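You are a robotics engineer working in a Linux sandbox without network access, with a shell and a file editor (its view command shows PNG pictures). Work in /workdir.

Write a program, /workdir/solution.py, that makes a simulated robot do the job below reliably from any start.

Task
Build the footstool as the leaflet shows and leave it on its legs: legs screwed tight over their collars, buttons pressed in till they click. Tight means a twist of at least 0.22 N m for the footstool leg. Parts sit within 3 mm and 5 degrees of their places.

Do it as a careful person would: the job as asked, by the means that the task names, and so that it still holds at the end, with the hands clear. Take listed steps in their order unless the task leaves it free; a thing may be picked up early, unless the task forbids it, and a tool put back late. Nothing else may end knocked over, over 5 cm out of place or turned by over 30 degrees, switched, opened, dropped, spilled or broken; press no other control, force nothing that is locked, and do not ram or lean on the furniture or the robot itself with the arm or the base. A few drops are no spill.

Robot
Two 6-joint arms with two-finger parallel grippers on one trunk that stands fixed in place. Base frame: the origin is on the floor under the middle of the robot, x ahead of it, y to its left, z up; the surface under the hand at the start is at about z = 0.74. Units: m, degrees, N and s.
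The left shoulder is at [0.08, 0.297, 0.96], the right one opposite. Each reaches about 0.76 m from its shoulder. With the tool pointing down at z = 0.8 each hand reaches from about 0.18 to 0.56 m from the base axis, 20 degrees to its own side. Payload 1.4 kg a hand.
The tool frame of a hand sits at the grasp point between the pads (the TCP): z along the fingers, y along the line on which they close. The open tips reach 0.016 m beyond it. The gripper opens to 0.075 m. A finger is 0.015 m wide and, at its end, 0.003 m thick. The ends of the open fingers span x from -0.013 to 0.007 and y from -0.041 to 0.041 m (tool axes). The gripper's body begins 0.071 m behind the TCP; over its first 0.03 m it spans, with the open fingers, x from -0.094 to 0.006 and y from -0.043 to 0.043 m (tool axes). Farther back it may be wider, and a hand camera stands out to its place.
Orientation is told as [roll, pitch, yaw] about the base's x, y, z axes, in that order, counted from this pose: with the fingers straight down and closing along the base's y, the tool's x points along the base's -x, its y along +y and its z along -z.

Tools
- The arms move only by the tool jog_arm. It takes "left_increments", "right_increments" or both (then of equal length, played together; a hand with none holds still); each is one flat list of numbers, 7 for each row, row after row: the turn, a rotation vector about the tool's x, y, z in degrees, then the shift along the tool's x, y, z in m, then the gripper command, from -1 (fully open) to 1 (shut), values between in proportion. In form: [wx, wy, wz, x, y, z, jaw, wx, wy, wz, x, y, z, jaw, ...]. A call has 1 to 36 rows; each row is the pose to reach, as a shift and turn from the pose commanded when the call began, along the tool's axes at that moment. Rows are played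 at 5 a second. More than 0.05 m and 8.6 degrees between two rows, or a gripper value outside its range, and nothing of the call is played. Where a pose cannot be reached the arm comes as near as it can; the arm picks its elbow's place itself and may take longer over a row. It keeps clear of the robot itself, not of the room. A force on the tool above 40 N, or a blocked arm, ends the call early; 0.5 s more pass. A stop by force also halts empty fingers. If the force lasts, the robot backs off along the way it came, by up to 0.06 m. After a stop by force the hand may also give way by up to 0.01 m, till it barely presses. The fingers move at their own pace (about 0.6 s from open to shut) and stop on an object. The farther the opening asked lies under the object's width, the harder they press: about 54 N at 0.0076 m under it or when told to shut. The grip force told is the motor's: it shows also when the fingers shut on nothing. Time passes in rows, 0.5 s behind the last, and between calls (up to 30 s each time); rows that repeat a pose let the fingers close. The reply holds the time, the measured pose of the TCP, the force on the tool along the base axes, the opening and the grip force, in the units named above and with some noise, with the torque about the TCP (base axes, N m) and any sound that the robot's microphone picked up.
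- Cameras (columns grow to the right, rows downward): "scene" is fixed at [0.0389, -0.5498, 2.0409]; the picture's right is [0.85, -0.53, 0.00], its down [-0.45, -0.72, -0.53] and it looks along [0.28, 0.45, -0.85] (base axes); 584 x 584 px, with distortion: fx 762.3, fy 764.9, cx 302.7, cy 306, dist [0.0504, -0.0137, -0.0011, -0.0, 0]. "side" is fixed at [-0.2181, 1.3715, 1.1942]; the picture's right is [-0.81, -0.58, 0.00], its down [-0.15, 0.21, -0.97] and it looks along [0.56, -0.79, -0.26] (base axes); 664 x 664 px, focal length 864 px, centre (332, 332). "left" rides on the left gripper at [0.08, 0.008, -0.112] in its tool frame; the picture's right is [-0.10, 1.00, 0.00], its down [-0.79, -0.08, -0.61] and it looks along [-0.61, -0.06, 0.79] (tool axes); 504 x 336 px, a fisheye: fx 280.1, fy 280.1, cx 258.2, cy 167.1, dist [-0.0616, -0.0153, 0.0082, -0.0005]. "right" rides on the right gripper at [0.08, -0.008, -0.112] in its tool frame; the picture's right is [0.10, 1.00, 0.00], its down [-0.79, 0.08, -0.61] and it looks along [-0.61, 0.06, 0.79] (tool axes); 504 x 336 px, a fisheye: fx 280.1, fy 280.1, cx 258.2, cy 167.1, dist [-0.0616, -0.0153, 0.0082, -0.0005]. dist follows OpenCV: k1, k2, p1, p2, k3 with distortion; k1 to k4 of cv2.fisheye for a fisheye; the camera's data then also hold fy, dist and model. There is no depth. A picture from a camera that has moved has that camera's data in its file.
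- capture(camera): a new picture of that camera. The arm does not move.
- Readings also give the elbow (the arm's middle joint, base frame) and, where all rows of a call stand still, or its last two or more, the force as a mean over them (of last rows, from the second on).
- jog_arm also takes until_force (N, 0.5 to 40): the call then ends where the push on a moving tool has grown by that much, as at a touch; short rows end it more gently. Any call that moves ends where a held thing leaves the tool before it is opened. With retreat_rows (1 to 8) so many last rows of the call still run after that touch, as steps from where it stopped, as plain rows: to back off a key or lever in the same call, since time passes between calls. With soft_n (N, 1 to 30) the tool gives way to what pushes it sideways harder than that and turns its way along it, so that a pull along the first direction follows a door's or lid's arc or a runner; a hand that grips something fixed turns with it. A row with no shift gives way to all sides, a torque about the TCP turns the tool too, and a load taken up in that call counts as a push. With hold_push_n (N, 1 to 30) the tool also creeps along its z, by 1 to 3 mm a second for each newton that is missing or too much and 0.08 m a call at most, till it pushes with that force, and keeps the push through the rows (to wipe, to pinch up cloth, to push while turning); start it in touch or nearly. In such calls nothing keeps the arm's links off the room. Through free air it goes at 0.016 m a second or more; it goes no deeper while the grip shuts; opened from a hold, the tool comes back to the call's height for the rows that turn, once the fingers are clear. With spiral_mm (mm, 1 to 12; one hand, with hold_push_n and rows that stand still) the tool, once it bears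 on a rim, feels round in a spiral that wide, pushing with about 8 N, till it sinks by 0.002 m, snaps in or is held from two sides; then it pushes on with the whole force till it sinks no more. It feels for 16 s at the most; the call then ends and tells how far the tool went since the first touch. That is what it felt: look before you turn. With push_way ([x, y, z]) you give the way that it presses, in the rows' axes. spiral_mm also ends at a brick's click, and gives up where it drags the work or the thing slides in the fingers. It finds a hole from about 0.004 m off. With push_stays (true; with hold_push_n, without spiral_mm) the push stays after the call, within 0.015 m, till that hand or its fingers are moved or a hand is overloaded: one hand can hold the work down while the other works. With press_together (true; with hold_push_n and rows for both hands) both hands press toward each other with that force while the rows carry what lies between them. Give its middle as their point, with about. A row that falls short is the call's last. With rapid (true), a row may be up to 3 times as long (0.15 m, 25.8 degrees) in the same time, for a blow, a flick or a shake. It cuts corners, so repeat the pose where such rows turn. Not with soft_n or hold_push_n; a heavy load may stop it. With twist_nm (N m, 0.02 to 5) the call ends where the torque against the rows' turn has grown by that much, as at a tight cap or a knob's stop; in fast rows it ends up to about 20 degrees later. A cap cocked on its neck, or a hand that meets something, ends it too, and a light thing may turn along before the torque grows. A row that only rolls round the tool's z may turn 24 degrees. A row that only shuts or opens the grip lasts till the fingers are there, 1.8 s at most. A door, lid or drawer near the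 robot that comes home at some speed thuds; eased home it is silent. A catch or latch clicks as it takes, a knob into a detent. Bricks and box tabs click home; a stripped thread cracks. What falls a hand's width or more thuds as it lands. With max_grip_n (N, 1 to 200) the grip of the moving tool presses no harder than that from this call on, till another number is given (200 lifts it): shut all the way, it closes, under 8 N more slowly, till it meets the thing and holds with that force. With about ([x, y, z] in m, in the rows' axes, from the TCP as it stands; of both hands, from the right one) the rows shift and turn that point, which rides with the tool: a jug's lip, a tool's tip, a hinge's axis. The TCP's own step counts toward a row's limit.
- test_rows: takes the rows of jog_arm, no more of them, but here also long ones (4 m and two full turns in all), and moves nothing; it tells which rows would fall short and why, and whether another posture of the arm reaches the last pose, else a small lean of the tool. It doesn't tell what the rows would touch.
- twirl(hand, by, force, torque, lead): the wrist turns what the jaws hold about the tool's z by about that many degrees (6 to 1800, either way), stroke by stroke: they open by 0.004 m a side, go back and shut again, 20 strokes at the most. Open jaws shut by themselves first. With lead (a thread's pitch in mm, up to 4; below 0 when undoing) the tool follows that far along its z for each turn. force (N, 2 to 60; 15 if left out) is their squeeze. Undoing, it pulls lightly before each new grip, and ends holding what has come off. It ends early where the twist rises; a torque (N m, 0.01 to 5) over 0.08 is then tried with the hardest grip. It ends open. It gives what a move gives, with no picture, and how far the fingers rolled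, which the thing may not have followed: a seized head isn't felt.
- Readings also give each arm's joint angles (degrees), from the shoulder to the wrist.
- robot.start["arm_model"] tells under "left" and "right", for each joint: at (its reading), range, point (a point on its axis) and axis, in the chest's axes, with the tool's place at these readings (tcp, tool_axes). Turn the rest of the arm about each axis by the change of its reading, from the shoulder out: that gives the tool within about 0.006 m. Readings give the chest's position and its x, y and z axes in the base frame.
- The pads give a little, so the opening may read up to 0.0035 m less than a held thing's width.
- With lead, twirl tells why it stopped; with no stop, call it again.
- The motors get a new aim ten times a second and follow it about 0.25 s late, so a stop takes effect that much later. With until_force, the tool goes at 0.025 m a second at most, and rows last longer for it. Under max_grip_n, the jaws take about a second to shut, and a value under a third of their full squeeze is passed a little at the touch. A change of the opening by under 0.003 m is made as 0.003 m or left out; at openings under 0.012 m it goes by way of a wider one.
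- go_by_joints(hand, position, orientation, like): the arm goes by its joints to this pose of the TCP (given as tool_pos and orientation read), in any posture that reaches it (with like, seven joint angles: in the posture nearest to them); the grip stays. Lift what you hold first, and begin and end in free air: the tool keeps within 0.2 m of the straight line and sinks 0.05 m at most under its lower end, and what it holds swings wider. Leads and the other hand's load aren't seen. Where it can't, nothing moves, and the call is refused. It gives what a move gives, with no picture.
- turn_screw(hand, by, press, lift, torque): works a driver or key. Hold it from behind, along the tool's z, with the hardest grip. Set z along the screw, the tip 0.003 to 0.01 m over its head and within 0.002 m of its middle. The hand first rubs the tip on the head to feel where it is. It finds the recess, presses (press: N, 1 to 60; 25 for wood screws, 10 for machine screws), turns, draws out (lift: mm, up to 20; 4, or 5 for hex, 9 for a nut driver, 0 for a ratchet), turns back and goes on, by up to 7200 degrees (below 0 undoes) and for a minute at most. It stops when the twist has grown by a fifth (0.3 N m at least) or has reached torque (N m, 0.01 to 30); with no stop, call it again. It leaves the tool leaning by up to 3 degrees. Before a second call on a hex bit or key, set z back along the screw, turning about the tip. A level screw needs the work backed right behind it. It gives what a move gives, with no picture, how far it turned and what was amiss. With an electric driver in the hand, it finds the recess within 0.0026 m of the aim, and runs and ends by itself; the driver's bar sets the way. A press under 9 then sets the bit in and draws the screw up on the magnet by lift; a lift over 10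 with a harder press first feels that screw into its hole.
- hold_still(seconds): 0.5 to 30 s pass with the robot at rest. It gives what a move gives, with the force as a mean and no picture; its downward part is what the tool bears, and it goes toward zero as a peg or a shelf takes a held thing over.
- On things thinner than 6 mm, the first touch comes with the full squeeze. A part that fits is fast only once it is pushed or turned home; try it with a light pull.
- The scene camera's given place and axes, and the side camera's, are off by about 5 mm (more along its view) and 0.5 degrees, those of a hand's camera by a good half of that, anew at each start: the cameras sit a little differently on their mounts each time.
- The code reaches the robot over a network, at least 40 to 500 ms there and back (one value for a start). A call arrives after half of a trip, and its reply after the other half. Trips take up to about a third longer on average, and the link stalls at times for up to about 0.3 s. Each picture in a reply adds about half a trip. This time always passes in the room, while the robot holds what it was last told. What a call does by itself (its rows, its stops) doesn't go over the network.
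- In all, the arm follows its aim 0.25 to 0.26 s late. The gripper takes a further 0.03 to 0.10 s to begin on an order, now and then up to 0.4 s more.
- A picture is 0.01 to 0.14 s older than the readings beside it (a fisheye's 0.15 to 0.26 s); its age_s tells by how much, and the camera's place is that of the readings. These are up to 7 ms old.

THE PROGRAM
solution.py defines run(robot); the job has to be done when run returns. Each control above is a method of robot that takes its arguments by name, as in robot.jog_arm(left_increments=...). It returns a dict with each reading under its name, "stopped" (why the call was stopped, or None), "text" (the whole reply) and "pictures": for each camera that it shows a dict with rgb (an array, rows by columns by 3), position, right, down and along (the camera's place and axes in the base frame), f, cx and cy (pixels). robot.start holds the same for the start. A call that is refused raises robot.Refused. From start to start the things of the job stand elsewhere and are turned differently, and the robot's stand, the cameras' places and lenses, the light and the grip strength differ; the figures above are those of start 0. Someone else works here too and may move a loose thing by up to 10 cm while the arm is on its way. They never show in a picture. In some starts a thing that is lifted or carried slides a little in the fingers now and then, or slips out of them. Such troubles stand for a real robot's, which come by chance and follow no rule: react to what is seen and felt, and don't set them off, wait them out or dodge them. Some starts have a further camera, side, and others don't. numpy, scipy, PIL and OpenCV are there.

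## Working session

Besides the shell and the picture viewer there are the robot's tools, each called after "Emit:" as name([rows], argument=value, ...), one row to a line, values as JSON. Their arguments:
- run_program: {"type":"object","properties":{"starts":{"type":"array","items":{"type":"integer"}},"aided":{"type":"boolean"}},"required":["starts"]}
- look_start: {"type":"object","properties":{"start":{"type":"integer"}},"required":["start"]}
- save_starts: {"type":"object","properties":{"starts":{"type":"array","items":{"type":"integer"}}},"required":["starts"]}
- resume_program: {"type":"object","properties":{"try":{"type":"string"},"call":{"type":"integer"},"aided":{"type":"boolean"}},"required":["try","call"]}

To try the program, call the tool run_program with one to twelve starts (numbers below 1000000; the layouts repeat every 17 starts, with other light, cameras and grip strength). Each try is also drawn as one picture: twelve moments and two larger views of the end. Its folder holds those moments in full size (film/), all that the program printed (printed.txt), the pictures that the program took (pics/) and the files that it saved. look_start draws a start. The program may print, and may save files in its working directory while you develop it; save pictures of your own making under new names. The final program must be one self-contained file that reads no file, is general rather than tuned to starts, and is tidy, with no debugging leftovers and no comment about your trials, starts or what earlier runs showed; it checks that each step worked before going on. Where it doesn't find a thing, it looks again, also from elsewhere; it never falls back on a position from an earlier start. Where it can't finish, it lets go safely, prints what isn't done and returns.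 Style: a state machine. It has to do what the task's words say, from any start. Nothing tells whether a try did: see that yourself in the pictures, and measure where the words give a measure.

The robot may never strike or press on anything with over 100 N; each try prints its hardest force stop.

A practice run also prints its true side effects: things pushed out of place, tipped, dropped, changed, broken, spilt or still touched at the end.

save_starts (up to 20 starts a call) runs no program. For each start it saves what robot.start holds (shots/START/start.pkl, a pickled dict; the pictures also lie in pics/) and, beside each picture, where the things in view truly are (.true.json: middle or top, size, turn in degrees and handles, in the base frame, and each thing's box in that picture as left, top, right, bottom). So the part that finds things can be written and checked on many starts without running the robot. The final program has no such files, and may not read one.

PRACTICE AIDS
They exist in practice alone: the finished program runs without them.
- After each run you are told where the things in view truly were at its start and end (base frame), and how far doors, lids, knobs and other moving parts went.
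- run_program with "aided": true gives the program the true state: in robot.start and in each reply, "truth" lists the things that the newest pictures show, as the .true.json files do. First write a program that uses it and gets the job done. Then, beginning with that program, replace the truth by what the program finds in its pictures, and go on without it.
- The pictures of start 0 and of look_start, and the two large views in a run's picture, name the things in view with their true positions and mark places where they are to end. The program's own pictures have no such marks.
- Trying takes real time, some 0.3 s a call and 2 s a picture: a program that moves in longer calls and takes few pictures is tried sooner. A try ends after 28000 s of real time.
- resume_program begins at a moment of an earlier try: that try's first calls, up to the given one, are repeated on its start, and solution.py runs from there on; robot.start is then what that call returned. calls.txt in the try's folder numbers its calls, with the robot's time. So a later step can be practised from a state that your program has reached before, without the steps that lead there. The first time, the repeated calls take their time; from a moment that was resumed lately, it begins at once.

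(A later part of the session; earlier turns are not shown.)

```bash
cd /workdir/dev; cat src/10_view.py src/20_belief.py src/25_trace.py
```

```text
# ---------------------------------------------------------------- pictures

class View:
    """A picture of a hand's fisheye camera, with the posture in which it was taken."""

    def __init__(self, picture, arm):
        self.rgb = np.asarray(picture["rgb"])[..., :3].astype(np.uint8)
        self.focal = np.array([picture["f"], picture.get("fy", picture["f"])], float)
        self.centre = np.array([picture["cx"], picture["cy"]], float)
        self.bulge = np.r_[np.array(picture["dist"], float)[3::-1], 1.0]
        self.arm, self.seen, self.missed = arm, set(), set()
        self.posture = (arm.q.copy(), arm.slack.copy(), arm.load_torques())
        self.opening = arm.opening
        self.smooth = cv2.GaussianBlur(np.float32(self.rgb), (0, 0), 0.7)
        self.locate()
        self.mask_gripper(3 if arm.errors.values[Errors.MOUNT].any() else 12)
        level = np.log(self.smooth + 4)
        grey = level[cv2.erode(self.gripper, disc(25)) > 0]
        grey = grey[grey[:, 1] >= np.median(grey[:, 1])]
        arm.greys.append(np.median(grey - grey[:, 1:2], 0))
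        self.colours = colour_maps(level, np.median(arm.greys[-12:], 0))

    def locate(self):
        self.pose, self.effects = self.arm.errors.camera(*self.posture)

    def mask_gripper(self, margin):
        mask = np.zeros(self.rgb.shape[:2], np.uint8)
        to_camera = inv(self.arm.errors.mount())
        for finger, corners in GRIPPER_PATCHES:
            points = on_gripper(self.arm.side, self.opening, finger, corners, 0.008, closed=True)
            cv2.fillPoly(mask, [np.round(self.lens(carry(to_camera, points))).astype(np.int32)], 1)
        self.gripper = cv2.dilate(mask, disc(2 * margin + 1))

    def shows(self, colour, pixels):
        return sample(self.colours[colour], pixels) / np.float32(255)

    def free(self, pixels, margin=3):
        """Whether these pixels are in the picture and not behind the gripper."""
        return self.inside(pixels, margin) & (sample(self.gripper, pixels, cv2.INTER_NEAREST) == 0)

    def lens(self, P):
        """Pixels of points given in the camera's frame."""
        r = np.hypot(P[..., 0], P[..., 1]) + 1e-12
        angle = np.minimum(np.arctan2(r, P[..., 2]), 1.5)
        scale = angle * np.polyval(self.bulge, angle ** 2) / r
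        return P[..., :2] * scale[..., None] * self.focal + self.centre

    def project(self, P):
        return self.lens((np.asarray(P) - self.pose[:3, 3]) @ self.pose[:3, :3])

    def slopes(self, P, origin):
        """Pixels of points, and how they move under a twist of the points about an origin."""
        U = self.project(P[:, None] + 1e-6 * np.eye(4, 3, -1))
        G = (U[:, 1:] - U[:, :1]).transpose(0, 2, 1) / 1e-6
        return U[:, 0], np.concatenate([G, cross((P - origin)[:, None], G)], -1)

    def rays(self, pixels):
        d = (np.asarray(pixels, float) - self.centre) / self.focal
        r = norm(d) + 1e-12
        angle = r
        for _ in range(8):
            angle = r / np.polyval(self.bulge, angle ** 2)
        rays = np.concatenate([d * (np.sin(angle) / r)[..., None], np.cos(angle)[..., None]], -1)
        return rays @ self.pose[:3, :3].T

    def on_level(self, pixels, z):
        rays = self.rays(pixels)
        reach = (z - self.pose[2, 3]) / np.minimum(rays[..., 2], -1e-3)
        return self.pose[:3, 3] + rays * reach[..., None]

    def inside(self, pixels, margin=3):
        rows, columns = self.rgb.shape[:2]
        u, v = pixels[..., 0], pixels[..., 1]
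        return ((u > margin) & (u < columns - 1 - margin) & (v > margin) & (v < rows - 1 - margin)
                & (norm((pixels - self.centre) / self.focal) < 0.93 - margin / self.focal[0]))


def sample(image, pixels, method=cv2.INTER_LINEAR):
    shape = pixels.shape[:-1]
    if not pixels.size:
        return np.zeros(shape + image.shape[2:], image.dtype)
    where = pixels.reshape(-1, shape[-1] if shape else 1, 2).astype(np.float32)
    return cv2.remap(image, where, None, method, borderMode=cv2.BORDER_REPLICATE).reshape(shape + image.shape[2:])


def ramp(value, zero, one):
    return np.clip((value - zero) / (one - zero), 0, 1)


def colour_maps(level, grey):
    """How much each pixel looks like each of the parts' materials, from 0 to 255."""
    r, g, b = (level - grey).transpose(2, 0, 1)
    green = 2 * g - r - b
    warm = np.maximum(ramp(r - b, -0.03, 0.2) * ramp(r - g, -0.2, -0.1), ramp(level[..., 0], 5.28, 5.4))
    maps = {"warm": warm,
            "table": (1 - warm) * ramp(b - r, 0.08, 0.2) * ramp(b - g, 0, 0.08),
            "walnut": warm * ramp(green, 0.04, -0.02),
            "wood": warm * ramp(green, -0.06, 0.02) * ramp(green, 0.42, 0.3),
            "brass": warm * ramp(green, 0.15, 0.28) * ramp(green, 0.75, 0.6),
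            "yellow": warm * ramp(green, 0.35, 0.6)}
    return {name: np.uint8(255 * share) for name, share in maps.items()}


def disc(size):
    return cv2.getStructuringElement(cv2.MORPH_ELLIPSE, (size, size))


def patches(mask, least, most):
    """The connected patches of a mask that keep off its rim: window, own mask, area."""
    count, labels, stats, _ = cv2.connectedComponentsWithStats(mask.astype(np.uint8))
    for i in range(1, count):
        x, y, w, h, area = stats[i]
        if (least <= area <= most and x >= 4 and y >= 4
                and x + w <= mask.shape[1] - 4 and y + h <= mask.shape[0] - 4):
            window = np.s_[y - 4:y + h + 4, x - 4:x + w + 4]
            yield window, (labels[window] == i).astype(np.uint8), area


def centroid(window, weights):
    v, u = np.mgrid[window]
    return np.array([np.sum(weights * u), np.sum(weights * v)]) / weights.sum()


def dark_dots(rgb):
    """Middles of small dark spots in warm-coloured surfaces: the holes of the parts."""
    rgb = np.float32(rgb)
    red = cv2.GaussianBlur(rgb[..., 0], (0, 0), 0.5)
    depth = 1 - (red + 4) / (cv2.morphologyEx(red, cv2.MORPH_CLOSE, disc(17)) + 4)
    found = []
    for window, own, area in patches(depth > 0.3, 4, 260):
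        h, w = np.array(own.shape) - 8
        if max(w, h) > 3 * min(w, h) or area < 0.5 * w * h or depth[window][own > 0].max() < 0.42:
            continue
        near = cv2.dilate(own, np.ones((3, 3)))
        ring = cv2.dilate(own, disc(7)) > near
        r, _, b = rgb[window][ring].T
        if np.percentile((r - b) / (r + b + 8), 10) > 0.03 and np.mean(depth[window][ring] > 0.3) < 0.05:
            found.append(centroid(window, np.clip(depth[window] - 0.15, 0, 0.5) * near))
    return np.array(found).reshape(-1, 2)


def yellow_ovals(rgb):
    """Middles of whole yellow ovals: the heads of the buttons."""
    r, g, b = rgb.transpose(2, 0, 1)
    mask = ((g - b - 0.5 * np.abs(r - g)) / (g + 10) > 0.3) & (g > 40)
    found = []
    for window, own, _ in patches(mask, 60, 3000):
        outline = max(cv2.findContours(own, cv2.RETR_EXTERNAL, cv2.CHAIN_APPROX_NONE)[0], key=len)
        width, length = cv2.fitEllipse(outline)[1]
        if abs(cv2.contourArea(outline) / (np.pi * width * length / 4 + 1e-9) - 1) < 0.04:
            found.append(centroid(window, own))
    return np.array(found).reshape(-1, 2)


# ---------------------------------------------------------------- joint estimate

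class Belief:
    """A Kalman filter over items (arm errors, landmarks, parts) that can each be corrected."""

    def __init__(self):
        self.index = {}
        self.P = np.zeros((0, 0))

    def forget(self, item, spread):
        """Enter an item, or make it uncertain again and unrelated to the others."""
        spread = np.asarray(spread, float)
        if item not in self.index:
            self.index[item] = np.arange(len(spread)) + len(self.P)
            self.P = np.pad(self.P, (0, len(spread)))
        i = self.index[item]
        self.P[i, :] = self.P[:, i] = 0
        self.P[i, i] = spread ** 2

    def drop(self, items):
        for item in items:
            del self.index[item]
        kept = np.concatenate(list(self.index.values()))
        self.P = self.P[np.ix_(kept, kept)]
        self.index = {item: np.searchsorted(kept, i) for item, i in self.index.items()}

    def blur(self, item, covariance):
        self.P[np.ix_(self.index[item], self.index[item])] += covariance

    def fade(self, item, part, kept, spread):
        i = self.index[item][part]
        self.P[i, :] *= kept[:, None]
        self.P[:, i] *= kept
        self.P[i, i] += (1 - kept ** 2) * spread ** 2

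    def effects(self, pieces):
        H = np.zeros((len(pieces[0][1]), len(self.P)))
        for item, matrix in pieces:
            H[:, self.index[item]] += matrix
        return H

    def update(self, H, misfit):
        """Take in measurements whose noise has been scaled to one."""
        HP = H @ self.P
        gain = np.linalg.solve(HP @ H.T + np.eye(len(H)), HP).T
        step = gain @ misfit
        self.P = self.P - gain @ HP
        self.P = (self.P + self.P.T) / 2
        for item, i in self.index.items():
            item.correct(step[i])

    def enter_posture(self, view):
        """What no model of the arm explains holds only near the posture where it was seen."""
        errors, q = view.arm.errors, view.posture[0]
        way = np.abs(q - errors.last_seen)
        kept = 0.97 * np.exp(-way / (6 * DEG) - norm(way) / (40 * DEG))
        self.fade(errors, Errors.STRAY, kept, Errors.SPREAD[Errors.STRAY])
        errors.values[Errors.STRAY] *= kept
        errors.last_seen = q


class Landmark:
    """A hole or a button's head, as a point."""

    LEVELS = {"dot": (TABLE + 0.018, 0.018), "oval": (TABLE + 0.0185, 0.003)}

    def __init__(self, kind, place):
        self.kind, self.place, self.sightings = kind, place, 0

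    def correct(self, step):
        self.place = self.place + step


def best_pairing(expected, S, found, allowed, credit):
    """The set of (expected, found) pairs that is most likely taken together."""
    count = len(expected)
    own = np.arange(count)

    def merits(mean, cov):
        blocks = cov.reshape(count, 2, count, 2)[own, :, own]
        d = found[None] - mean.reshape(-1, 1, 2)
        distance = np.einsum("lfi,lij,lfj->lf", d, np.linalg.inv(blocks), d)
        merit = (credit - np.log(np.linalg.det(blocks)) / 2)[:, None] - distance / 2
        return np.where(allowed & (distance < 14), merit, -np.inf)

    first = merits(expected.ravel(), S)
    best, best_total, tried = [], 0.0, set()
    for flat in np.argsort(-first, axis=None)[:60]:
        pair = np.unravel_index(flat, first.shape)
        if pair in tried or not np.isfinite(first[pair]):
            continue
        mean, cov, merit, pairs, total = expected.ravel(), S, first, [], 0.0
        while merit[pair] > 0 or not pairs:
            pairs.append(pair)
            total += merit[pair]
            i = slice(2 * pair[0], 2 * pair[0] + 2)
            gain = cov[:, i] @ np.linalg.inv(cov[i, i] + 1e-3 * np.eye(2))
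            mean, cov = mean + gain @ (found[pair[1]] - mean[i]), cov - gain @ cov[i]
            merit = merits(mean, cov)
            merit[[a for a, _ in pairs]] = merit[:, [b for _, b in pairs]] = -np.inf
            pair = np.unravel_index(merit.argmax(), merit.shape)
        tried.update(pairs)
        if total > best_total:
            best, best_total = pairs, total
    return best


def robust_step(J, misfit, noise, prior, offset, scale):
    """Least squares that discounts misfits beyond the scale. Gives the step and the weights."""
    step = np.zeros(J.shape[1])
    for _ in range(4):
        weights = 1 / (noise ** 2 * (1 + ((misfit - J @ step) / scale) ** 2) ** 2)
        step = np.linalg.solve(J.T @ (J * weights[:, None]) + prior, J.T @ (weights * misfit) - prior @ offset)
    return step, weights


def find_mount(arm, views):
    """Find how the camera sits on the hand from the fingers' outline, which all its views share."""
    def steepness(view):
        level = np.log(np.float32(view.rgb) + 10)
        return np.hypot(cv2.Sobel(level, -1, 1, 0), cv2.Sobel(level, -1, 0, 1)).mean(2)

    outline = np.median([steepness(view) for view in views], 0)
    lines = [on_gripper(arm.side, OPEN, finger, corners, 0.002) for finger, corners in FINGER_LINES]
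    points = np.vstack([(line[1:] + line[:-1]) / 2 for line in lines])
    along = np.vstack([np.diff(line, axis=0) for line in lines])
    errors, view = arm.errors, views[0]
    prior = np.diag(Errors.SPREAD[Errors.MOUNT] ** -2)
    for reach in (16, 12, 8, 5, 3, 2, 2):
        view.pose = errors.mount()
        pixels, G = view.slopes(points, view.pose[:3, 3])
        across = unit(np.einsum("nij,nj->ni", G[:, :, :3], along))[:, ::-1] * [1, -1]
        offsets = np.arange(-reach, reach + 0.01, 0.1)
        profile = sample(outline, pixels[:, None] + across[:, None] * offsets[:, None], cv2.INTER_CUBIC)
        misfit = offsets[(profile * np.exp(-(offsets / reach) ** 2 / 4.5)).argmax(1)]
        errors.values[Errors.MOUNT] += robust_step(-np.einsum("ni,nij->nj", across, G), misfit, 1.5, prior,
                                                   errors.values[Errors.MOUNT], reach / 1.5)[0]
    if np.median(np.abs(misfit)) < 0.6:
        errors.spread[Errors.MOUNT] = [0.5 * MM] * 3 + [0.15 * DEG] * 3
    else:
        errors.values[Errors.MOUNT] = 0
    for view in views:
        view.locate()
        view.mask_gripper(3)


def calibrate(belief, views):
    """Find the arms' errors from the holes and buttons that the views have in common."""
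    marks, noise = [], 0.7

    def expect(view, some):
        pixels, G = view.slopes(np.array([m.place for m in some]), view.pose[:3, 3])
        return pixels, np.vstack([belief.effects([(view.arm.errors, -g @ view.effects), (m, g[:, :3])])
                                  for m, g in zip(some, G)])

    def take_in(view, some, seen):
        if some:
            pixels, H = expect(view, some)
            belief.update(H / noise, (seen - pixels).ravel() / noise)
            view.locate()
            for mark in some:
                mark.sightings += 1

    for view in views:
        belief.enter_posture(view)
        view.locate()
        dots = dark_dots(view.rgb)
        ovals = [o for o in yellow_ovals(view.smooth) if np.all(norm(dots - o) > 6)]
        found = np.vstack([dots, *ovals])
        kinds = np.array(["dot"] * len(dots) + ["oval"] * len(ovals))
        places = view.on_level(found, TABLE + 0.018)
        keep = (view.free(found) & (norm(places - view.pose[:3, 3]) < 0.62)
                & (places[:, 0] < 0.8) & (places[:, 0] > 0.12))
        found, kinds = found[keep], kinds[keep]
        shown = [m for m in marks if view.inside(view.project(m.place), -25)]
        pairs = []
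        if shown and len(found):
            pixels, H = expect(view, shown)
            pairs = best_pairing(pixels, H @ belief.P @ H.T + noise ** 2 * np.eye(len(H)), found,
                                 np.array([m.kind for m in shown])[:, None] == kinds,
                                 np.array([7.0 if m.sightings > 1 else 5.5 for m in shown]))
            if len(pairs) < 3:
                pairs = []
            take_in(view, [shown[a] for a, _ in pairs], found[[b for _, b in pairs]])
        if pairs or len(marks) < 8:
            fresh = sorted(set(range(len(found))) - {b for _, b in pairs})
            new = [Landmark(kinds[b], view.on_level(found[b], Landmark.LEVELS[kinds[b]][0]))
                   for b in fresh]
            for mark in new:
                belief.forget(mark, [0.2, 0.2, Landmark.LEVELS[mark.kind][1]])
            take_in(view, new, found[fresh])
            marks += new
        view.paired = len(pairs)  # DEV
    for view in views:
        view.locate()
    belief.drop(marks)
    return [mark for mark in marks if mark.sightings > 1]


# ---------------------------------------------------------------- fitting a part's outline to a picture

def hidden(eye, P, bodies, margin):
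    """Whether points lie behind any of these bodies, each a shape with its pose."""
    behind = np.zeros(len(P), bool)
    sight = unit(P - eye)
    for shape, T in bodies:
        near = ~behind & (norm(cross(T[:3, 3] - eye, sight)) < shape.radius + margin)
        if near.any():
            back = inv(T)
            own_eye, points = carry(back, eye), carry(back, P[near])
            behind[near] = np.any([solid.hides(own_eye, points, margin) for solid in shape.solids], 0)
    return behind


class Trace:
    """The outline that a shape should show at a pose, and how it must move to match the picture."""

    NOISE = 0.55

    def __init__(self, view, shape, T, others):
        self.view, self.shape, self.start, self.others = view, shape, T, others
        self.twist, self.swell = np.zeros(6), 0.0
        self.match = self.foreign = self.bare = 0.0
        self.draw()

    def draw(self):
        """Work out the visible outline at the pose reached so far."""
        view, T = self.view, moved(self.start, self.twist)
        eye = view.pose[:3, 3]
        P, out, contour = self.shape.outline(carry(inv(T), eye))
        own = ~hidden(carry(inv(T), eye), P, [(self.shape, np.eye(4))] * (self.shape in (FRAME, STOOL)), -0.2 * MM)
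        world = carry(T, P)
        shown = own & view.free(view.project(world))
        shown[shown] = ~hidden(eye, world[shown], self.others, 1.5 * MM)
        self.share = (shown & contour).sum() / max(1, (own & contour).sum())
        self.points, self.out, self.contour = P[shown], out[shown], contour[shown]
        holes = self.shape.holes[~hidden(eye, carry(T, self.shape.holes), self.others, 4 * MM)]
        self.holes = holes[unit(eye - carry(T, holes)) @ T[:3, 2] > 0.3]

    def linear(self):
        """Pixels of the outline, the way across it there, and how far a twist moves it that way."""
        T = moved(self.start, self.twist)
        P, out = carry(T, self.points), self.out @ T[:3, :3].T
        pixels, G = self.view.slopes(P, T[:3, 3])
        along = np.einsum("nij,nj->ni", G[:, :, :3], cross(out, P - self.view.pose[:3, 3]))
        across = unit(along)[:, ::-1] * [1, -1]
        across *= np.sign(np.einsum("ni,nij,nj->n", across, G[:, :, :3], out))[:, None]
        return pixels, across, np.einsum("ni,nij->nj", across, G), G.mean(0)

    def slide(self, spread):
        """Shift the whole outline to where the part's colour fills it best."""
        pixels, across, _, G = self.linear()
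        S = G @ spread @ G.T + np.eye(2)
        reach = min(45.0, 3.5 * np.sqrt(np.linalg.eigvalsh(S)[1]))
        some = np.flatnonzero(self.contour)[::1 + self.contour.sum() // 50]
        shifts = grid(*[np.linspace(-reach, reach, 2 * int(reach / 1.5) + 1)] * 2, [0])[:, :2]
        colours = self.view.colours
        image = (np.float32(colours["warm"]) + colours[self.shape.colour]) / 510
        inner, outer = (sample(image, shifts[:, None] + pixels[some] + k * across[some]) for k in (-2, 2))
        merit = (inner - outer).mean(1) - 0.012 * np.einsum("ni,ij,nj->n", shifts, np.linalg.inv(S), shifts)
        self.twist = spread @ G.T @ np.linalg.solve(S, shifts[merit.argmax()])

    def edges(self, pixels, across, reach):
        """How far across the outline the likeliest edge lies at each point, and how clear it is."""
        offsets = np.arange(-reach - 1.5, reach + 1.51, 0.5)
        spots = pixels[:, None] + across[:, None] * offsets[:, None]
        rgb = sample(self.view.smooth, spots, cv2.INTER_CUBIC)
        change = (rgb[:, 3:] - rgb[:, :-3]) / 1.5
        cooling = np.maximum(0, change @ [-0.6, -0.4, 0.85]) * self.contour[:, None]
        strength = norm(change) / 1.7 + 2 * cooling
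        offsets = offsets[1:-4] + 0.75
        before, here, after = strength[:, :-2], strength[:, 1:-1], strength[:, 2:]
        clear = np.minimum(here / (rgb[:, 2:-3].mean(2) + 25), 0.25) / 0.25
        if reach > 3:
            warm = self.view.shows("warm", spots)
            clear = clear * (0.5 + 0.5 * (warm[:, :-5] - warm[:, 5:]))
        clear = clear * (here >= before) * (here > after) * self.view.free(spots[:, 2:-3], 1)
        best = np.arange(len(pixels)), (clear * np.exp(-(offsets / reach) ** 2)).argmax(1)
        between = (after - before)[best] / (2 * here - before - after + 1e-6)[best].clip(1e-6) / 4
        return offsets[best[1]] + np.clip(between, -0.25, 0.25), ramp(clear[best], 0.08, 0.4)

    def hole_misfits(self):
        """For the holes that show as dark spots: how a twist moves them, and how far off they are."""
        T, radius = moved(self.start, self.twist), self.shape.hole_radius
        patch = grid(*[np.linspace(-2.2, 2.2, 23) * radius] * 2, [0])
        rows, misfits = [np.zeros((0, 6))], [np.zeros(0)]
        for hole in self.holes:
            spots = self.view.project(carry(T, hole + patch))
            if self.view.free(spots).all():
                red = sample(self.view.smooth, spots)[:, 0] + 4
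                dark = np.clip(0.72 - red / np.median(red), 0, 0.3)
                if dark.sum() > 3 and dark[norm(patch) > 2.1 * radius].sum() < 0.03 * dark.sum():
                    pixels, G = self.view.slopes(carry(T, [hole, hole + dark @ patch / dark.sum()]), T[:3, 3])
                    rows.append(G[0])
                    misfits.append(pixels[1] - pixels[0])
        return np.vstack(rows), np.concatenate(misfits)

    def fit(self, spread):
        """Fit the pose, which is known beforehand to within this covariance. Tells if it matches."""
        if self.contour.sum() < 8:
            return False
        self.slide(spread)
        prior = np.linalg.inv(np.pad(spread + 1e-9 * np.eye(6), (0, 1)) + np.diag([0] * 6 + [0.2 ** 2]))
        for reach in (8, 5, 3, 2, 1.5) if self.shape.radius > 0.03 else (4, 3, 2, 1.5):
            if reach > 2:
                self.draw()
            if self.contour.sum() < 8:
                return False
            pixels, across, J, _ = self.linear()
            misfit, clear = self.edges(pixels + across * (self.swell * self.contour)[:, None], across, reach)
            crowding = np.sum(norm(pixels[:, None] - pixels) < 3, 1)
            trust = clear * np.where(self.contour, 1, 0.4 * (reach < 3)) / crowding + 1e-9
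            J, noise, count = np.c_[J, self.contour], self.NOISE / np.sqrt(trust), len(pixels)
            if reach < 3:
                rows, more = self.hole_misfits()
                J, misfit = np.vstack([J, np.pad(rows, ((0, 0), (0, 1)))]), np.r_[misfit, more]
                noise = np.r_[noise * (3 if self.shape is PAD else 1), np.full(len(more), 0.25)]
            step, weights = robust_step(J, misfit, noise * max(1, reach / 2), prior,
                                        np.r_[self.twist, self.swell], reach * 0.7)
            self.twist, self.swell = self.twist + step[:6], self.swell + step[6]
        self.left = (misfit - J @ step)[:count]
        inside = self.view.shows("table", pixels - 2.5 * across)[self.contour] < 0.5
        self.match = np.mean(inside & ((np.abs(self.left) < 1) & (clear > 0.1))[self.contour])
        self.bare = 1 - inside.mean()
        self.foreign = np.mean(self.view.shows("warm", pixels - 2.5 * across)[self.contour] < 0.35)
        self.summarise(J, weights, misfit - J @ step)
        return self.match > 0.55 and self.foreign < 0.35

    def summarise(self, J, weights, left):
        """Boil the fit down to six measurements of the twist, each with a noise of one."""
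        info = J.T @ (J * weights[:, None])
        pull = J.T @ (weights * (left + J @ np.r_[self.twist, self.swell]))
        share = info[:6, 6] / (info[6, 6] + 0.2 ** -2)
        info, pull = info[:6, :6] - np.outer(share, info[6, :6]), pull[:6] - share * pull[6]
        blur = 0.12 * norm(self.start[:3, 3] - self.view.pose[:3, 3]) / self.view.focal[0] + 0.08 * MM
        floor = np.repeat([blur, blur / self.shape.radius], 3)
        strengths, ways = np.linalg.eigh(info * np.outer(floor, floor))
        strengths = np.maximum(strengths, 1e-9)
        gain = np.sqrt(strengths / (1 + strengths))
        self.rows = gain[:, None] * ways.T / floor
        self.misfit = gain * (ways.T @ (pull * floor)) / strengths
```

```bash
cd /workdir/dev; cat src/30_world.py src/35_search.py src/40_arm.py
```

```text
# ---------------------------------------------------------------- what is known of the table

RESTING = np.r_[4 * MM, 4 * MM, 0.25 * MM, 0.12 * DEG, 0.12 * DEG, 3 * DEG]


class World:
    """The parts, where they are believed to be, and how sure that is."""

    def __init__(self, arms):
        self.arms, self.parts, self.belief = arms, [], Belief()
        self.table, self.kit = None, dict(KIT)
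        self.fixtures = [(PLATFORM, np.eye(4))]

    def enter(self, errors):
        """Start an arm's estimate: amid its room, the fingertips lie near where they are read."""
        self.belief.forget(errors, errors.spread)
        middle = np.array([0.42, 0.26 * SIDE[errors.side], 0.88])
        posture = inverse(errors.side, pose(middle)), np.zeros(6)
        H = self.belief.effects([(errors, errors.hand_effects(middle, *posture)[:3])])
        self.belief.update(H / (2 * MM), (middle - errors.hand(*posture)[:3, 3]) / (2 * MM))

    def add(self, shape, T, spread=RESTING):
        part = Part(shape, T)
        self.parts.append(part)
        self.belief.forget(part, spread)
        return part

    def remove(self, part):
        gone = [part] + self.family(part)
        self.parts = [other for other in self.parts if other not in gone]
        self.belief.drop(gone)

    def unite(self, part, shape):
        """From now on a part and those that it bears count as one, of this shape."""
        for piece in [part] + self.family(part):
            self.kit[piece.shape] -= 1
            if piece is not part:
                self.remove(piece)
        part.shape = shape
        self.kit[shape] += 1

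    def doubt(self, part, spread):
        """The part may have shifted and turned by this much along the base's axes."""
        axes = np.kron(np.eye(2), part.base()[:3, :3])
        self.belief.blur(part, axes.T @ np.diag(spread ** 2) @ axes)

    def of(self, shape):
        return [part for part in self.parts if part.shape is shape]

    def missing(self, shape):
        return self.kit[shape] - len(self.of(shape))

    def bodies(self, *but):
        return [(part.shape, part.pose) for part in self.parts if part not in but]

    def family(self, item):
        """The parts that a hand or a part bears, and those that they bear."""
        borne = [part for part in self.parts if part.bearer is item]
        return borne + [more for part in borne for more in self.family(part)]

    def put(self, part, bearer, T, spread):
        """From now on the part is at this pose, give or take, and goes along with its bearer."""
        part.bearer = bearer
        part.local = inv(part.base()) @ T
        self.belief.forget(part, np.zeros(6))
        self.doubt(part, spread)

    def effects(self, item, point):
        """How the values of the belief move a part or a hand, as a twist about a point."""
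        if item is None:
            return []
        if isinstance(item, Arm):
            return [(item.errors, item.errors.hand_effects(point, item.q, item.slack, item.load_torques()))]
        own = lever(point - item.place) @ np.kron(np.eye(2), item.base()[:3, :3])
        return [(item, own)] + self.effects(item.bearer, point)

    def seen_from(self, view, part):
        own = (view.arm.errors, -lever(part.place - view.pose[:3, 3]) @ view.effects)
        return self.belief.effects([own] + self.effects(part, part.place))

    def observe(self, view):
        """Correct the belief by a picture, and note in the view which parts it shows and which it should."""
        self.belief.enter_posture(view)
        view.traces = {}  # DEV
        for part in sorted(self.parts, key=lambda part: (part.bearer in self.arms, ORDER.index(part.shape))):
            self.match(view, part)

    def find_again(self, view, part, guesses, spread):
        """Look for a part at each of these poses, give or take. Tells whether it is at one of them."""
        others, best = self.bodies(part, *self.family(part)) + self.fixtures, None
        for T in guesses:
            trace = Trace(view, part.shape, T, others)
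            if trace.share > 0.3 and trace.fit(np.diag(spread ** 2)) and trace.match > (best.match if best else 0.7):
                best = trace
        if best:
            self.put(part, part.bearer, moved(best.start, best.twist), spread)
        return bool(best) and self.match(view, part)

    def match(self, view, part):
        """Correct the belief by one part's outline, if the picture shows it about where it is expected."""
        view.locate()
        distance = norm(part.place - view.pose[:3, 3]) - part.shape.radius
        if distance > 0.55:
            return False
        large = part.shape.radius > 0.1
        trace = Trace(view, part.shape, part.pose, self.bodies(part) + self.fixtures)
        if trace.contour.sum() < 8 or trace.share < 0.3 and not large:
            return False
        H = self.seen_from(view, part)
        spread = H @ self.belief.P @ H.T
        view.traces[part] = trace  # DEV
        trace.ok = False  # DEV
        if trace.fit(2 * spread):
            S = trace.rows @ spread @ trace.rows.T + np.eye(6)
            trace.surprise = trace.misfit @ np.linalg.solve(S, trace.misfit)
            if trace.surprise < 60:
                self.belief.update(trace.rows @ H, trace.misfit)
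                view.locate()
                part.misses = 0
                view.seen.add(part)
                view.missed.discard(part)
                trace.ok = True  # DEV
                return True
        view.missed.add(part)
        part.misses += bool(trace.share > (0.3 if large else 0.7) and distance < 0.36 and trace.bare > 0.4)
        return False


ORDER = (FRAME, RACK, SLAT, PAD, LEG, BUTTON, COLLAR)


# ---------------------------------------------------------------- finding things

CELL = 0.003
CHART = grid(0.08 + CELL * np.arange(312), -0.75 + CELL * np.arange(600), [TABLE]).reshape(312, 600, 3)
ASKEW = np.r_[[4 * MM] * 3, [12 * DEG] * 3]
KIT = {FRAME: 1, PAD: 1, RACK: 1, LEG: 4, SLAT: 2, BUTTON: 8, COLLAR: 4, STOOL: 0}


class Lie:
    """A way for a part to lie on the table, with the levels at which its cross-sections are looked for."""

    def __init__(self, shape, tilt, height, levels, headings=(0,), spread=RESTING):
        self.shape, self.levels, self.spread = shape, levels, spread
        self.poses = pose(height * Z, rz(np.array(headings) * DEG) @ ry(tilt * DEG))

    def stencil(self, T, level):
        """Weights that are high where a colour fills the cross-section and not what surrounds it."""
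        half = int((self.shape.radius + 0.012) / CELL)
        steps = CELL * np.arange(-half, half + 1)
        inside = self.shape.distance(carry(inv(T), grid(steps, steps, [level]))) < -0.5 * MM
        inside = np.uint8(inside.reshape(len(steps), -1))
        around = cv2.dilate(inside, disc(9)) - cv2.dilate(inside, disc(3))
        return np.float32(inside / inside.sum() - around / around.sum())


HALF_TURN, FULL_TURN = np.arange(0, 180, 5), np.arange(0, 360, 10)
LIES = (Lie(FRAME, 180, FRAME_HALF, [0.02], HALF_TURN),
        Lie(PAD, 0, 0.0305, [0.045], HALF_TURN, RESTING * [1, 1, 3, 1, 1, 1]),
        Lie(RACK, 0, 0.009, [0.014], HALF_TURN),
        Lie(SLAT, 0, 0.0055, [0.008], HALF_TURN),
        Lie(LEG, 0, 0.065, [0.012, 0.06, 0.12]),
        Lie(LEG, 93.3, 0.0162, [0.016], FULL_TURN, RESTING * [1, 1, 2, 4, 4, 2]),
        Lie(COLLAR, 0, 0.004, [0.006]),
        Lie(BUTTON, 0, 0.018, [0.018]),
        Lie(BUTTON, 0, 0.026, [0.026]),
        Lie(BUTTON, 45, 0.0135, [0.0135], np.arange(0, 360, 45), RESTING * [1, 1, 3, 12, 12, 6]),
        Lie(BUTTON, 180, 0.004, [0.004], spread=RESTING * [1, 1, 3, 30, 30, 1]),
        Lie(BUTTON, 0, 0.024, [0.024], spread=ASKEW))


def prism(outline, low, high):
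    """An upright body on the convex hull of points on the table."""
    corners = cv2.convexHull(np.float32(outline[:, :2]))
    corners = np.pad(cv2.approxPolyDP(corners, 0.004, True)[:, 0], ((0, 0), (0, 1)))
    normals = cross(np.roll(corners, -1, 0) - corners, Z)
    return Solid(np.vstack([corners + low * Z, corners + high * Z]), np.vstack([normals, Z, -Z]))


def obstacle(solid):
    return Shape("obstacle", None, [solid], [np.zeros((0, 10))]), np.eye(4)


class Search:
    """Finds things by laying pictures over one another, as if seen from above."""

    def __init__(self, world, views):
        self.world, self.views = world, views

    def spread_out(self, level):
        """For each view, the pixels of the chart's cells at a level, and how well it sees them."""
        coarse = cv2.resize(CHART, None, fx=0.25, fy=0.25) + level * Z
        for view in self.views:
            data = np.dstack([view.project(coarse), norm(coarse - view.pose[:3, 3])])
            data = cv2.resize(np.float32(data), None, fx=4, fy=4)
            pixels, distance = data[..., :2], data[..., 2]
            yield view, pixels, view.free(pixels) * (distance < 0.65) * (0.3 / distance) ** 2

    def covered(self, view, but):
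        """The pixels that known parts account for."""
        mask = np.zeros_like(view.gripper)
        for part in set(self.world.parts) - set(but):
            for solid in part.shape.solids:
                corners = carry(part.pose, solid.corners)
                pixels = view.project((corners + corners[:, None]).reshape(-1, 3) / 2 if len(corners) < 9 else corners)
                if view.inside(pixels, -80).any():
                    cv2.fillConvexPoly(mask, cv2.convexHull(np.int32(pixels.round())), 1)
        return cv2.dilate(mask, disc(5))

    def layer(self, colour, level, covered):
        total, weights = 0.02, 0.1
        for view, pixels, weight in self.spread_out(level):
            weight = weight * (sample(covered[view], pixels, cv2.INTER_NEAREST) == 0)
            total = total + weight * (view.shows("warm", pixels) + view.shows(colour, pixels)) / 2
            weights = weights + weight
        return np.float32(total / weights)

    def bare_table(self):
        votes = sum((weight > 0) * view.shows("table", pixels) for view, pixels, weight in self.spread_out(0))
        bare = cv2.morphologyEx(np.uint8(votes > 0.9), cv2.MORPH_OPEN, disc(5))
        _, labels, stats, _ = cv2.connectedComponentsWithStats(bare)
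        return bare, labels == 1 + stats[1:, cv2.CC_STAT_AREA].argmax()

    def find_table(self):
        self.world.table = prism(CHART[self.bare_table()[1]], 0, 2)

    def find_fixtures(self):
        """Whatever else covers a good piece of the table, like the leaflet, is kept clear of."""
        cells = CHART.reshape(-1, 3)
        unknown = (self.bare_table()[0].ravel() == 0) & (self.world.table.distance(cells) < 0)
        for shape, T in self.world.bodies():
            unknown[unknown] = shape.distance(carry(inv(T), cells[unknown])) > 0.02
        unknown = cv2.morphologyEx(np.uint8(unknown.reshape(CHART.shape[:2])), cv2.MORPH_OPEN, np.ones((19, 19)))
        count, labels = cv2.connectedComponents(unknown)
        for label in range(1, count):
            solid = prism(CHART[labels == label], TABLE - 0.05, TABLE + 0.3)
            if all(solid.distance(part.place) > 0 for part in self.world.parts):
                self.world.fixtures.append(obstacle(solid))

    def confirm(self, shape, T, spread):
        """Fit a part that is thought to lie here to the views that show it best. Gives its match and pose."""
        others = self.world.bodies()
        ranks = []
        for view in self.views:
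            distance = norm(T[:3, 3] - view.pose[:3, 3])
            if distance < 0.6 + shape.radius and view.inside(view.project(T[:3, 3]), -1000 * shape.radius):
                share = Trace(view, shape, T, others).share
                ranks += [(share / distance, view)] * int(share > 0.3)
        P, own, matches = np.diag(spread ** 2), np.diag(np.repeat([1.0 * MM, 0.3 * DEG], 3) ** 2), []
        for _, view in sorted(ranks, key=lambda rank: -rank[0])[:4]:
            trace = Trace(view, shape, T, others)
            if trace.fit(P + own):
                H = trace.rows
                S = H @ (P + own) @ H.T + np.eye(6)
                gain = np.linalg.solve(S, H @ P).T
                T, P = moved(T, gain @ trace.misfit), P - gain @ H @ P
                trace.match -= 0.005 * trace.misfit @ np.linalg.solve(S, trace.misfit)
            matches.append(trace.match)
        return (sum(matches) + 0.15) / (len(matches) + 0.3), T

    def is_free(self, shape, T):
        """Whether a part could be here: on the table, and not within something else."""
        bodies = self.world.bodies() + self.world.fixtures
        return (self.world.table.distance(T[:3, 3]) < 0
                and all(other.distance(carry(inv(at), T[:3, 3])) > (7 * MM if other is shape else -MM)
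                        for other, at in bodies))

    def spots(self, lie, covered):
        """The poses in which a part may lie this way, by the colours alone, a few for each spot."""
        shape = lie.shape
        layers = [self.layer(shape.colour, level, covered) for level in lie.levels]
        merit, which = np.zeros(CHART.shape[:2]), np.zeros(CHART.shape[:2], int)
        for i, T in enumerate([pose(lie.poses[0, :3, 3])] if shape is BUTTON else lie.poses):
            fill = np.mean([cv2.filter2D(layer, -1, lie.stencil(T, level))
                            for layer, level in zip(layers, lie.levels)], 0)
            merit, which = np.maximum(merit, fill), np.where(fill > merit, i, which)
        for _ in range(self.world.missing(shape) + 8):
            cell = np.unravel_index(merit.argmax(), merit.shape)
            if merit[cell] > 0.22:
                yield shifted(lie.poses if shape is BUTTON else lie.poses[[which[cell]]], CHART[cell])
            cv2.circle(merit, (int(cell[1]), int(cell[0])), int(min(0.03, shape.radius) / CELL), 0, -1)

    def find(self, *shapes, least=0.68):
        """Enter the parts of these shapes that are missing from the world and show in the views."""
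        found, fits = [], []

        def take(match, lie, T):
            if match > least and self.world.missing(lie.shape) and self.is_free(lie.shape, T):
                print("  find", lie.shape.name, "tilt %d" % (lean(T) / DEG), T[:3, 3] / MM, "match %.2f" % match)  # DEV
                found.append(self.world.add(lie.shape, T, lie.spread))

        for shape in filter(self.world.missing, shapes):
            covered = {view: self.covered(view, self.world.of(COLLAR) * (shape is BUTTON)) for view in self.views}
            for lie in (lie for lie in LIES if lie.shape is shape and self.world.missing(shape)):
                for guesses in self.spots(lie, covered):
                    if self.world.missing(shape) and self.is_free(shape, guesses[0]):
                        match, T = max((self.confirm(shape, T, lie.spread) for T in guesses), key=lambda fit: fit[0])
                        fits.append((match - 0.04 * (lie.spread is not RESTING), lie, T))
                        if fits[-1][0] > 0.85:
                            take(*fits.pop())
        for fit in sorted(fits, key=lambda fit: -fit[0]):
            take(*fit)
        return found

    def find_all(self):
        return [part for shapes in ((FRAME, PAD, RACK), (LEG, SLAT), (BUTTON, COLLAR), (LEG, COLLAR, BUTTON))
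                for part in self.find(*shapes)]


# ---------------------------------------------------------------- moving an arm

STIFFNESS = np.array([80.0, 80.0, 80.0, 10.0, 10.0, 10.0])
FRICTION = np.array([0.25, 1.1, 1.0, 0.62, 0.58, 0.64]) * DEG
SAG = np.array([0, 0, -0.2, 0.05, 0, 0.1]) * DEG
NIP = np.array([0, 0, -0.009])


class Arm:
    """One arm. Postures are true joint angles; the aims sent allow for errors, friction and load."""

    def __init__(self, robot, side):
        self.robot, self.side = robot, side
        self.heard = []
        self.read(robot.start)
        self.aim, self.jaw = self.q.copy(), OPEN
        self.in_step = False
        self.slack, self.way = np.zeros(6), np.zeros(6)
        self.sag, self.friction = SAG.copy(), FRICTION.copy()
        self.burden, self.burden_at = np.zeros(3), NIP
        self.held = None
        self.greys = []
        picture = robot.start["pictures"].get(side) or robot.capture(camera=side)["pictures"][side]
        u, _, vt = np.linalg.svd(np.array([picture["right"], picture["down"], picture["along"]]).T)
        self.errors = Errors(side, inv(forward(side, self.q)) @ pose(picture["position"], u @ vt))

    def read(self, reply):
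        side, sign = self.side, SIDE[self.side]
        j = reply[side + "_joint angles"]
        q = np.array([-sign * j[0], j[1], j[3] - 90, j[4] - 90, sign * (j[5] - 90), sign * j[6]]) * DEG
        told = pose(reply[side + "_tool_pos"],
                    Rotation.from_euler("xyz", reply[side + "_orientation"], degrees=True).as_matrix())
        weights = np.repeat([5.0, 0.75], 3)
        A = jacobian(side, q) * weights[:, None]
        self.q = q + np.linalg.solve(A.T @ A + np.eye(6), A.T @ (gap(forward(side, q), told) * weights))
        self.opening = reply[side + "_grip_width"]
        self.force = np.array(reply[side + "_contact_force"])
        self.torque = np.array(reply[side + "_ft_torque"])
        self.reply = reply
        if reply.get("heard"):
            self.heard.append(str(reply["heard"]))
            print("HEARD", reply["heard"])  # DEV

    def load_torques(self, q=None):
        """What the outer force that the hand is meant to bear puts on the joints."""
        q = self.q if q is None else q
        if not self.burden.any():
            return np.zeros(6)
        q = q + self.errors.values[Errors.ZERO]
        return self.burden @ jacobian(self.side, q, carry(forward(self.side, q), self.burden_at))[:3]

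    @property
    def posture(self):
        return self.errors.joints(self.q, self.slack, self.load_torques())

    @property
    def pose(self):
        return self.hand_at(self.posture)

    def hand_at(self, posture):
        return self.errors.stand() @ forward(self.side, posture)

    def reach(self, T):
        return inverse(self.side, inv(self.errors.stand()) @ T)

    def room(self, posture):
        return joint_room(posture - self.errors.values[Errors.ZERO])

    def look(self):
        return View(self.robot.capture(camera=self.side)["pictures"][self.side], self)

    def send(self, aims, jaws, **options):
        """Play joint aims as rows, split where they are too far apart."""
        self.regain_step()
        rows, last, length = [], self.aim, 3 if options.get("rapid") else 1
        for aim, jaw in zip(np.clip(aims, JOINT_LOW, JOINT_HIGH), jaws):
            step = gap(forward(self.side, last), forward(self.side, aim))
            count = int(max(norm(step[:3]) / 0.047, norm(step[3:]) / (8 * DEG)) / length) + 1
            rows += [(q, jaw) for q in np.linspace(last, aim, count + 1)[1:]]
            last = aim
        while rows:
            back, numbers = inv(forward(self.side, self.aim)), []
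            while rows and len(numbers) < 36 * 7:
                self.aim, self.jaw = rows.pop(0)
                step = back @ forward(self.side, self.aim)
                numbers += [*(rotvec(step[:3, :3]) * TOOL_AXES / DEG), *(step[:3, 3] * TOOL_AXES),
                            np.clip(1 - 2 * self.jaw / OPEN, -1, 1)]
            self.read(self.robot.jog_arm(**{self.side + "_increments": [float(v) for v in numbers]}, **options))
            if self.reply["stopped"] or "out of reach" in self.reply["text"]:
                print("STOP", [l for l in self.reply["text"].split("\n") if not l.startswith(("left_", "right_", "chest"))], self.q / DEG, self.aim / DEG, self.force)  # DEV
                self.lose_step()
                if "torque grew" in str(self.reply["stopped"]):
                    return
                raise Trouble(f"the {self.side} arm was stopped: {self.reply['stopped'] or 'out of reach'}")

    def lose_step(self):
        self.aim, self.in_step = self.q + self.sag, False

    def regain_step(self):
        """After a call that ended at an aim of the robot's own choosing, set a known one."""
        if not self.in_step:
            aim = np.clip(self.q + self.sag, JOINT_LOW + DEG, JOINT_HIGH - DEG)
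            T = forward(self.side, aim)
            self.read(self.robot.go_by_joints(
                hand=self.side, position=T[:3, 3].tolist(), like=self.reply[self.side + "_joint angles"],
                orientation=Rotation.from_matrix(T[:3, :3]).as_euler("xyz", degrees=True).tolist()))
            self.aim, self.in_step = aim, True

    def follow(self, postures, rest=2, jaw=None, burden=None, free=True, **options):
        """Go through postures, a row each. In free air, learn how far each joint trails its aim."""
        jaws = np.broadcast_to(self.jaw if jaw is None else jaw, len(postures))
        burdens = np.linspace(self.burden, self.burden if burden is None else burden, len(postures) + 1)
        start = last = self.q
        aims, way = [], np.zeros(6)
        idle = self.aim + self.load_torques() / STIFFNESS - self.q - self.sag
        idle = np.clip(idle, -0.8 * self.friction, 0.8 * self.friction)
        for posture, self.burden in zip(postures, burdens[1:]):
            load = self.load_torques(posture - self.errors.values[Errors.ZERO])
            q = self.errors.readings(posture, self.slack, load)
            moving = np.abs(q - last) > 0.03 * DEG
            way, last = np.where(moving, np.sign(q - last), way), np.where(moving, q, last)
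            aims.append(q + self.sag + np.where(way, way * self.friction, idle) - load / STIFFNESS)
        self.send(aims + aims[-1:] * rest, [*jaws] + [jaws[-1]] * rest, **options)
        went = self.q - start
        far = np.abs(last - start) > 0.5 * DEG
        self.slack = np.where(far, way, np.clip(self.slack + went / (0.1 * DEG), -1, 1))
        if free and rest:
            short = np.clip(last - self.q, -DEG, DEG) * np.abs(way)
            turned = (way * self.way < 0) & ~far
            share = np.where(turned, 0.4, 0.1)
            self.friction = np.clip(self.friction + share * short * way, 0.4 * FRICTION, 1.6 * FRICTION)
            self.sag = np.clip(self.sag + (0.95 - share) * short, -3 * DEG, 3 * DEG)
        self.way = np.where(way != 0, way, self.way)

    def line(self, start, end, step):
        way = gap(start, end)
        count = int(max(norm(way[:3]), 0.2 * norm(way[3:])) / step) + 1
        postures = self.reach(np.array([moved(start, way * (i + 1) / count) for i in range(count)]))
        if self.room(postures).min() < 0:
            raise Trouble(f"the {self.side} arm cannot reach {np.round(end[:3, 3], 3)}")
        return postures

    def glide(self, T, step=0.012, **options):
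        self.follow(self.line(self.pose, T, step), **options)

    def miss(self, T, point=NIP):
        return carry(T, point) - carry(self.pose, point)

    def settle(self, T, within=2.5 * MM, point=NIP):
        for _ in range(3):
            if norm(self.miss(T, point)) > within:
                self.glide(T)

    def wrist_turn(self, point, way):
        """The turn of the wrist's joints that shifts a point of the hand this way, seen from above."""
        posture = self.posture
        J = jacobian(self.side, posture, carry(forward(self.side, posture), point))[:2] * [0, 0, 0, 1, 1, 0]
        return way[..., :2] @ np.linalg.solve(J @ J.T + 0.03 ** 2 * np.eye(2), J)

    def nudge(self, point, goal, within=0.5 * MM):
        """Bring a point of the hand over a goal by the wrist alone, whose joints move most finely."""
        for _ in range(5):
            way = goal - carry(self.pose, point)
            print("  nudge", way / MM)  # DEV
            if norm(way[:2]) < within:
                break
            self.follow([self.posture + self.wrist_turn(point, 0.85 * way)])

    def grip(self, opening, **options):
        """Move the fingers alone."""
        self.jaw = opening
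        row = [0.0] * 6 + [float(np.clip(1 - 2 * opening / OPEN, -1, 1))]
        self.read(self.robot.jog_arm(**{self.side + "_increments": row}, **options))
        if self.reply["stopped"]:
            self.lose_step()

    def swing(self, *postures, pace=1.0, **options):
        """Go by the joints through these postures, starting and ending gently."""
        corners = [self.posture, *postures]
        path = np.vstack([np.linspace(a, b, 12) for a, b in zip(corners, corners[1:])])
        T = forward(self.side, path)
        turns = norm(rotvec(T[1:, :3, :3] @ T[:-1, :3, :3].transpose(0, 2, 1)))
        rows = np.max([norm(np.diff(T[:, :3, 3], axis=0)) / 0.04, turns / (6.8 * DEG),
                       np.abs(np.diff(path, axis=0)).max(1) / (12 * DEG)], 0)
        rows = np.r_[0, np.cumsum(rows / pace + 1e-9)]
        count = int(rows[-1]) + 2
        steps = np.minimum(1, np.minimum(np.arange(count) + 1.2, np.arange(count)[::-1] + 0.8) / 2)
        at = np.cumsum(steps) / steps.sum() * rows[-1]
        self.follow(np.array([np.interp(at, rows, joint) for joint in path.T]).T, **options)
```

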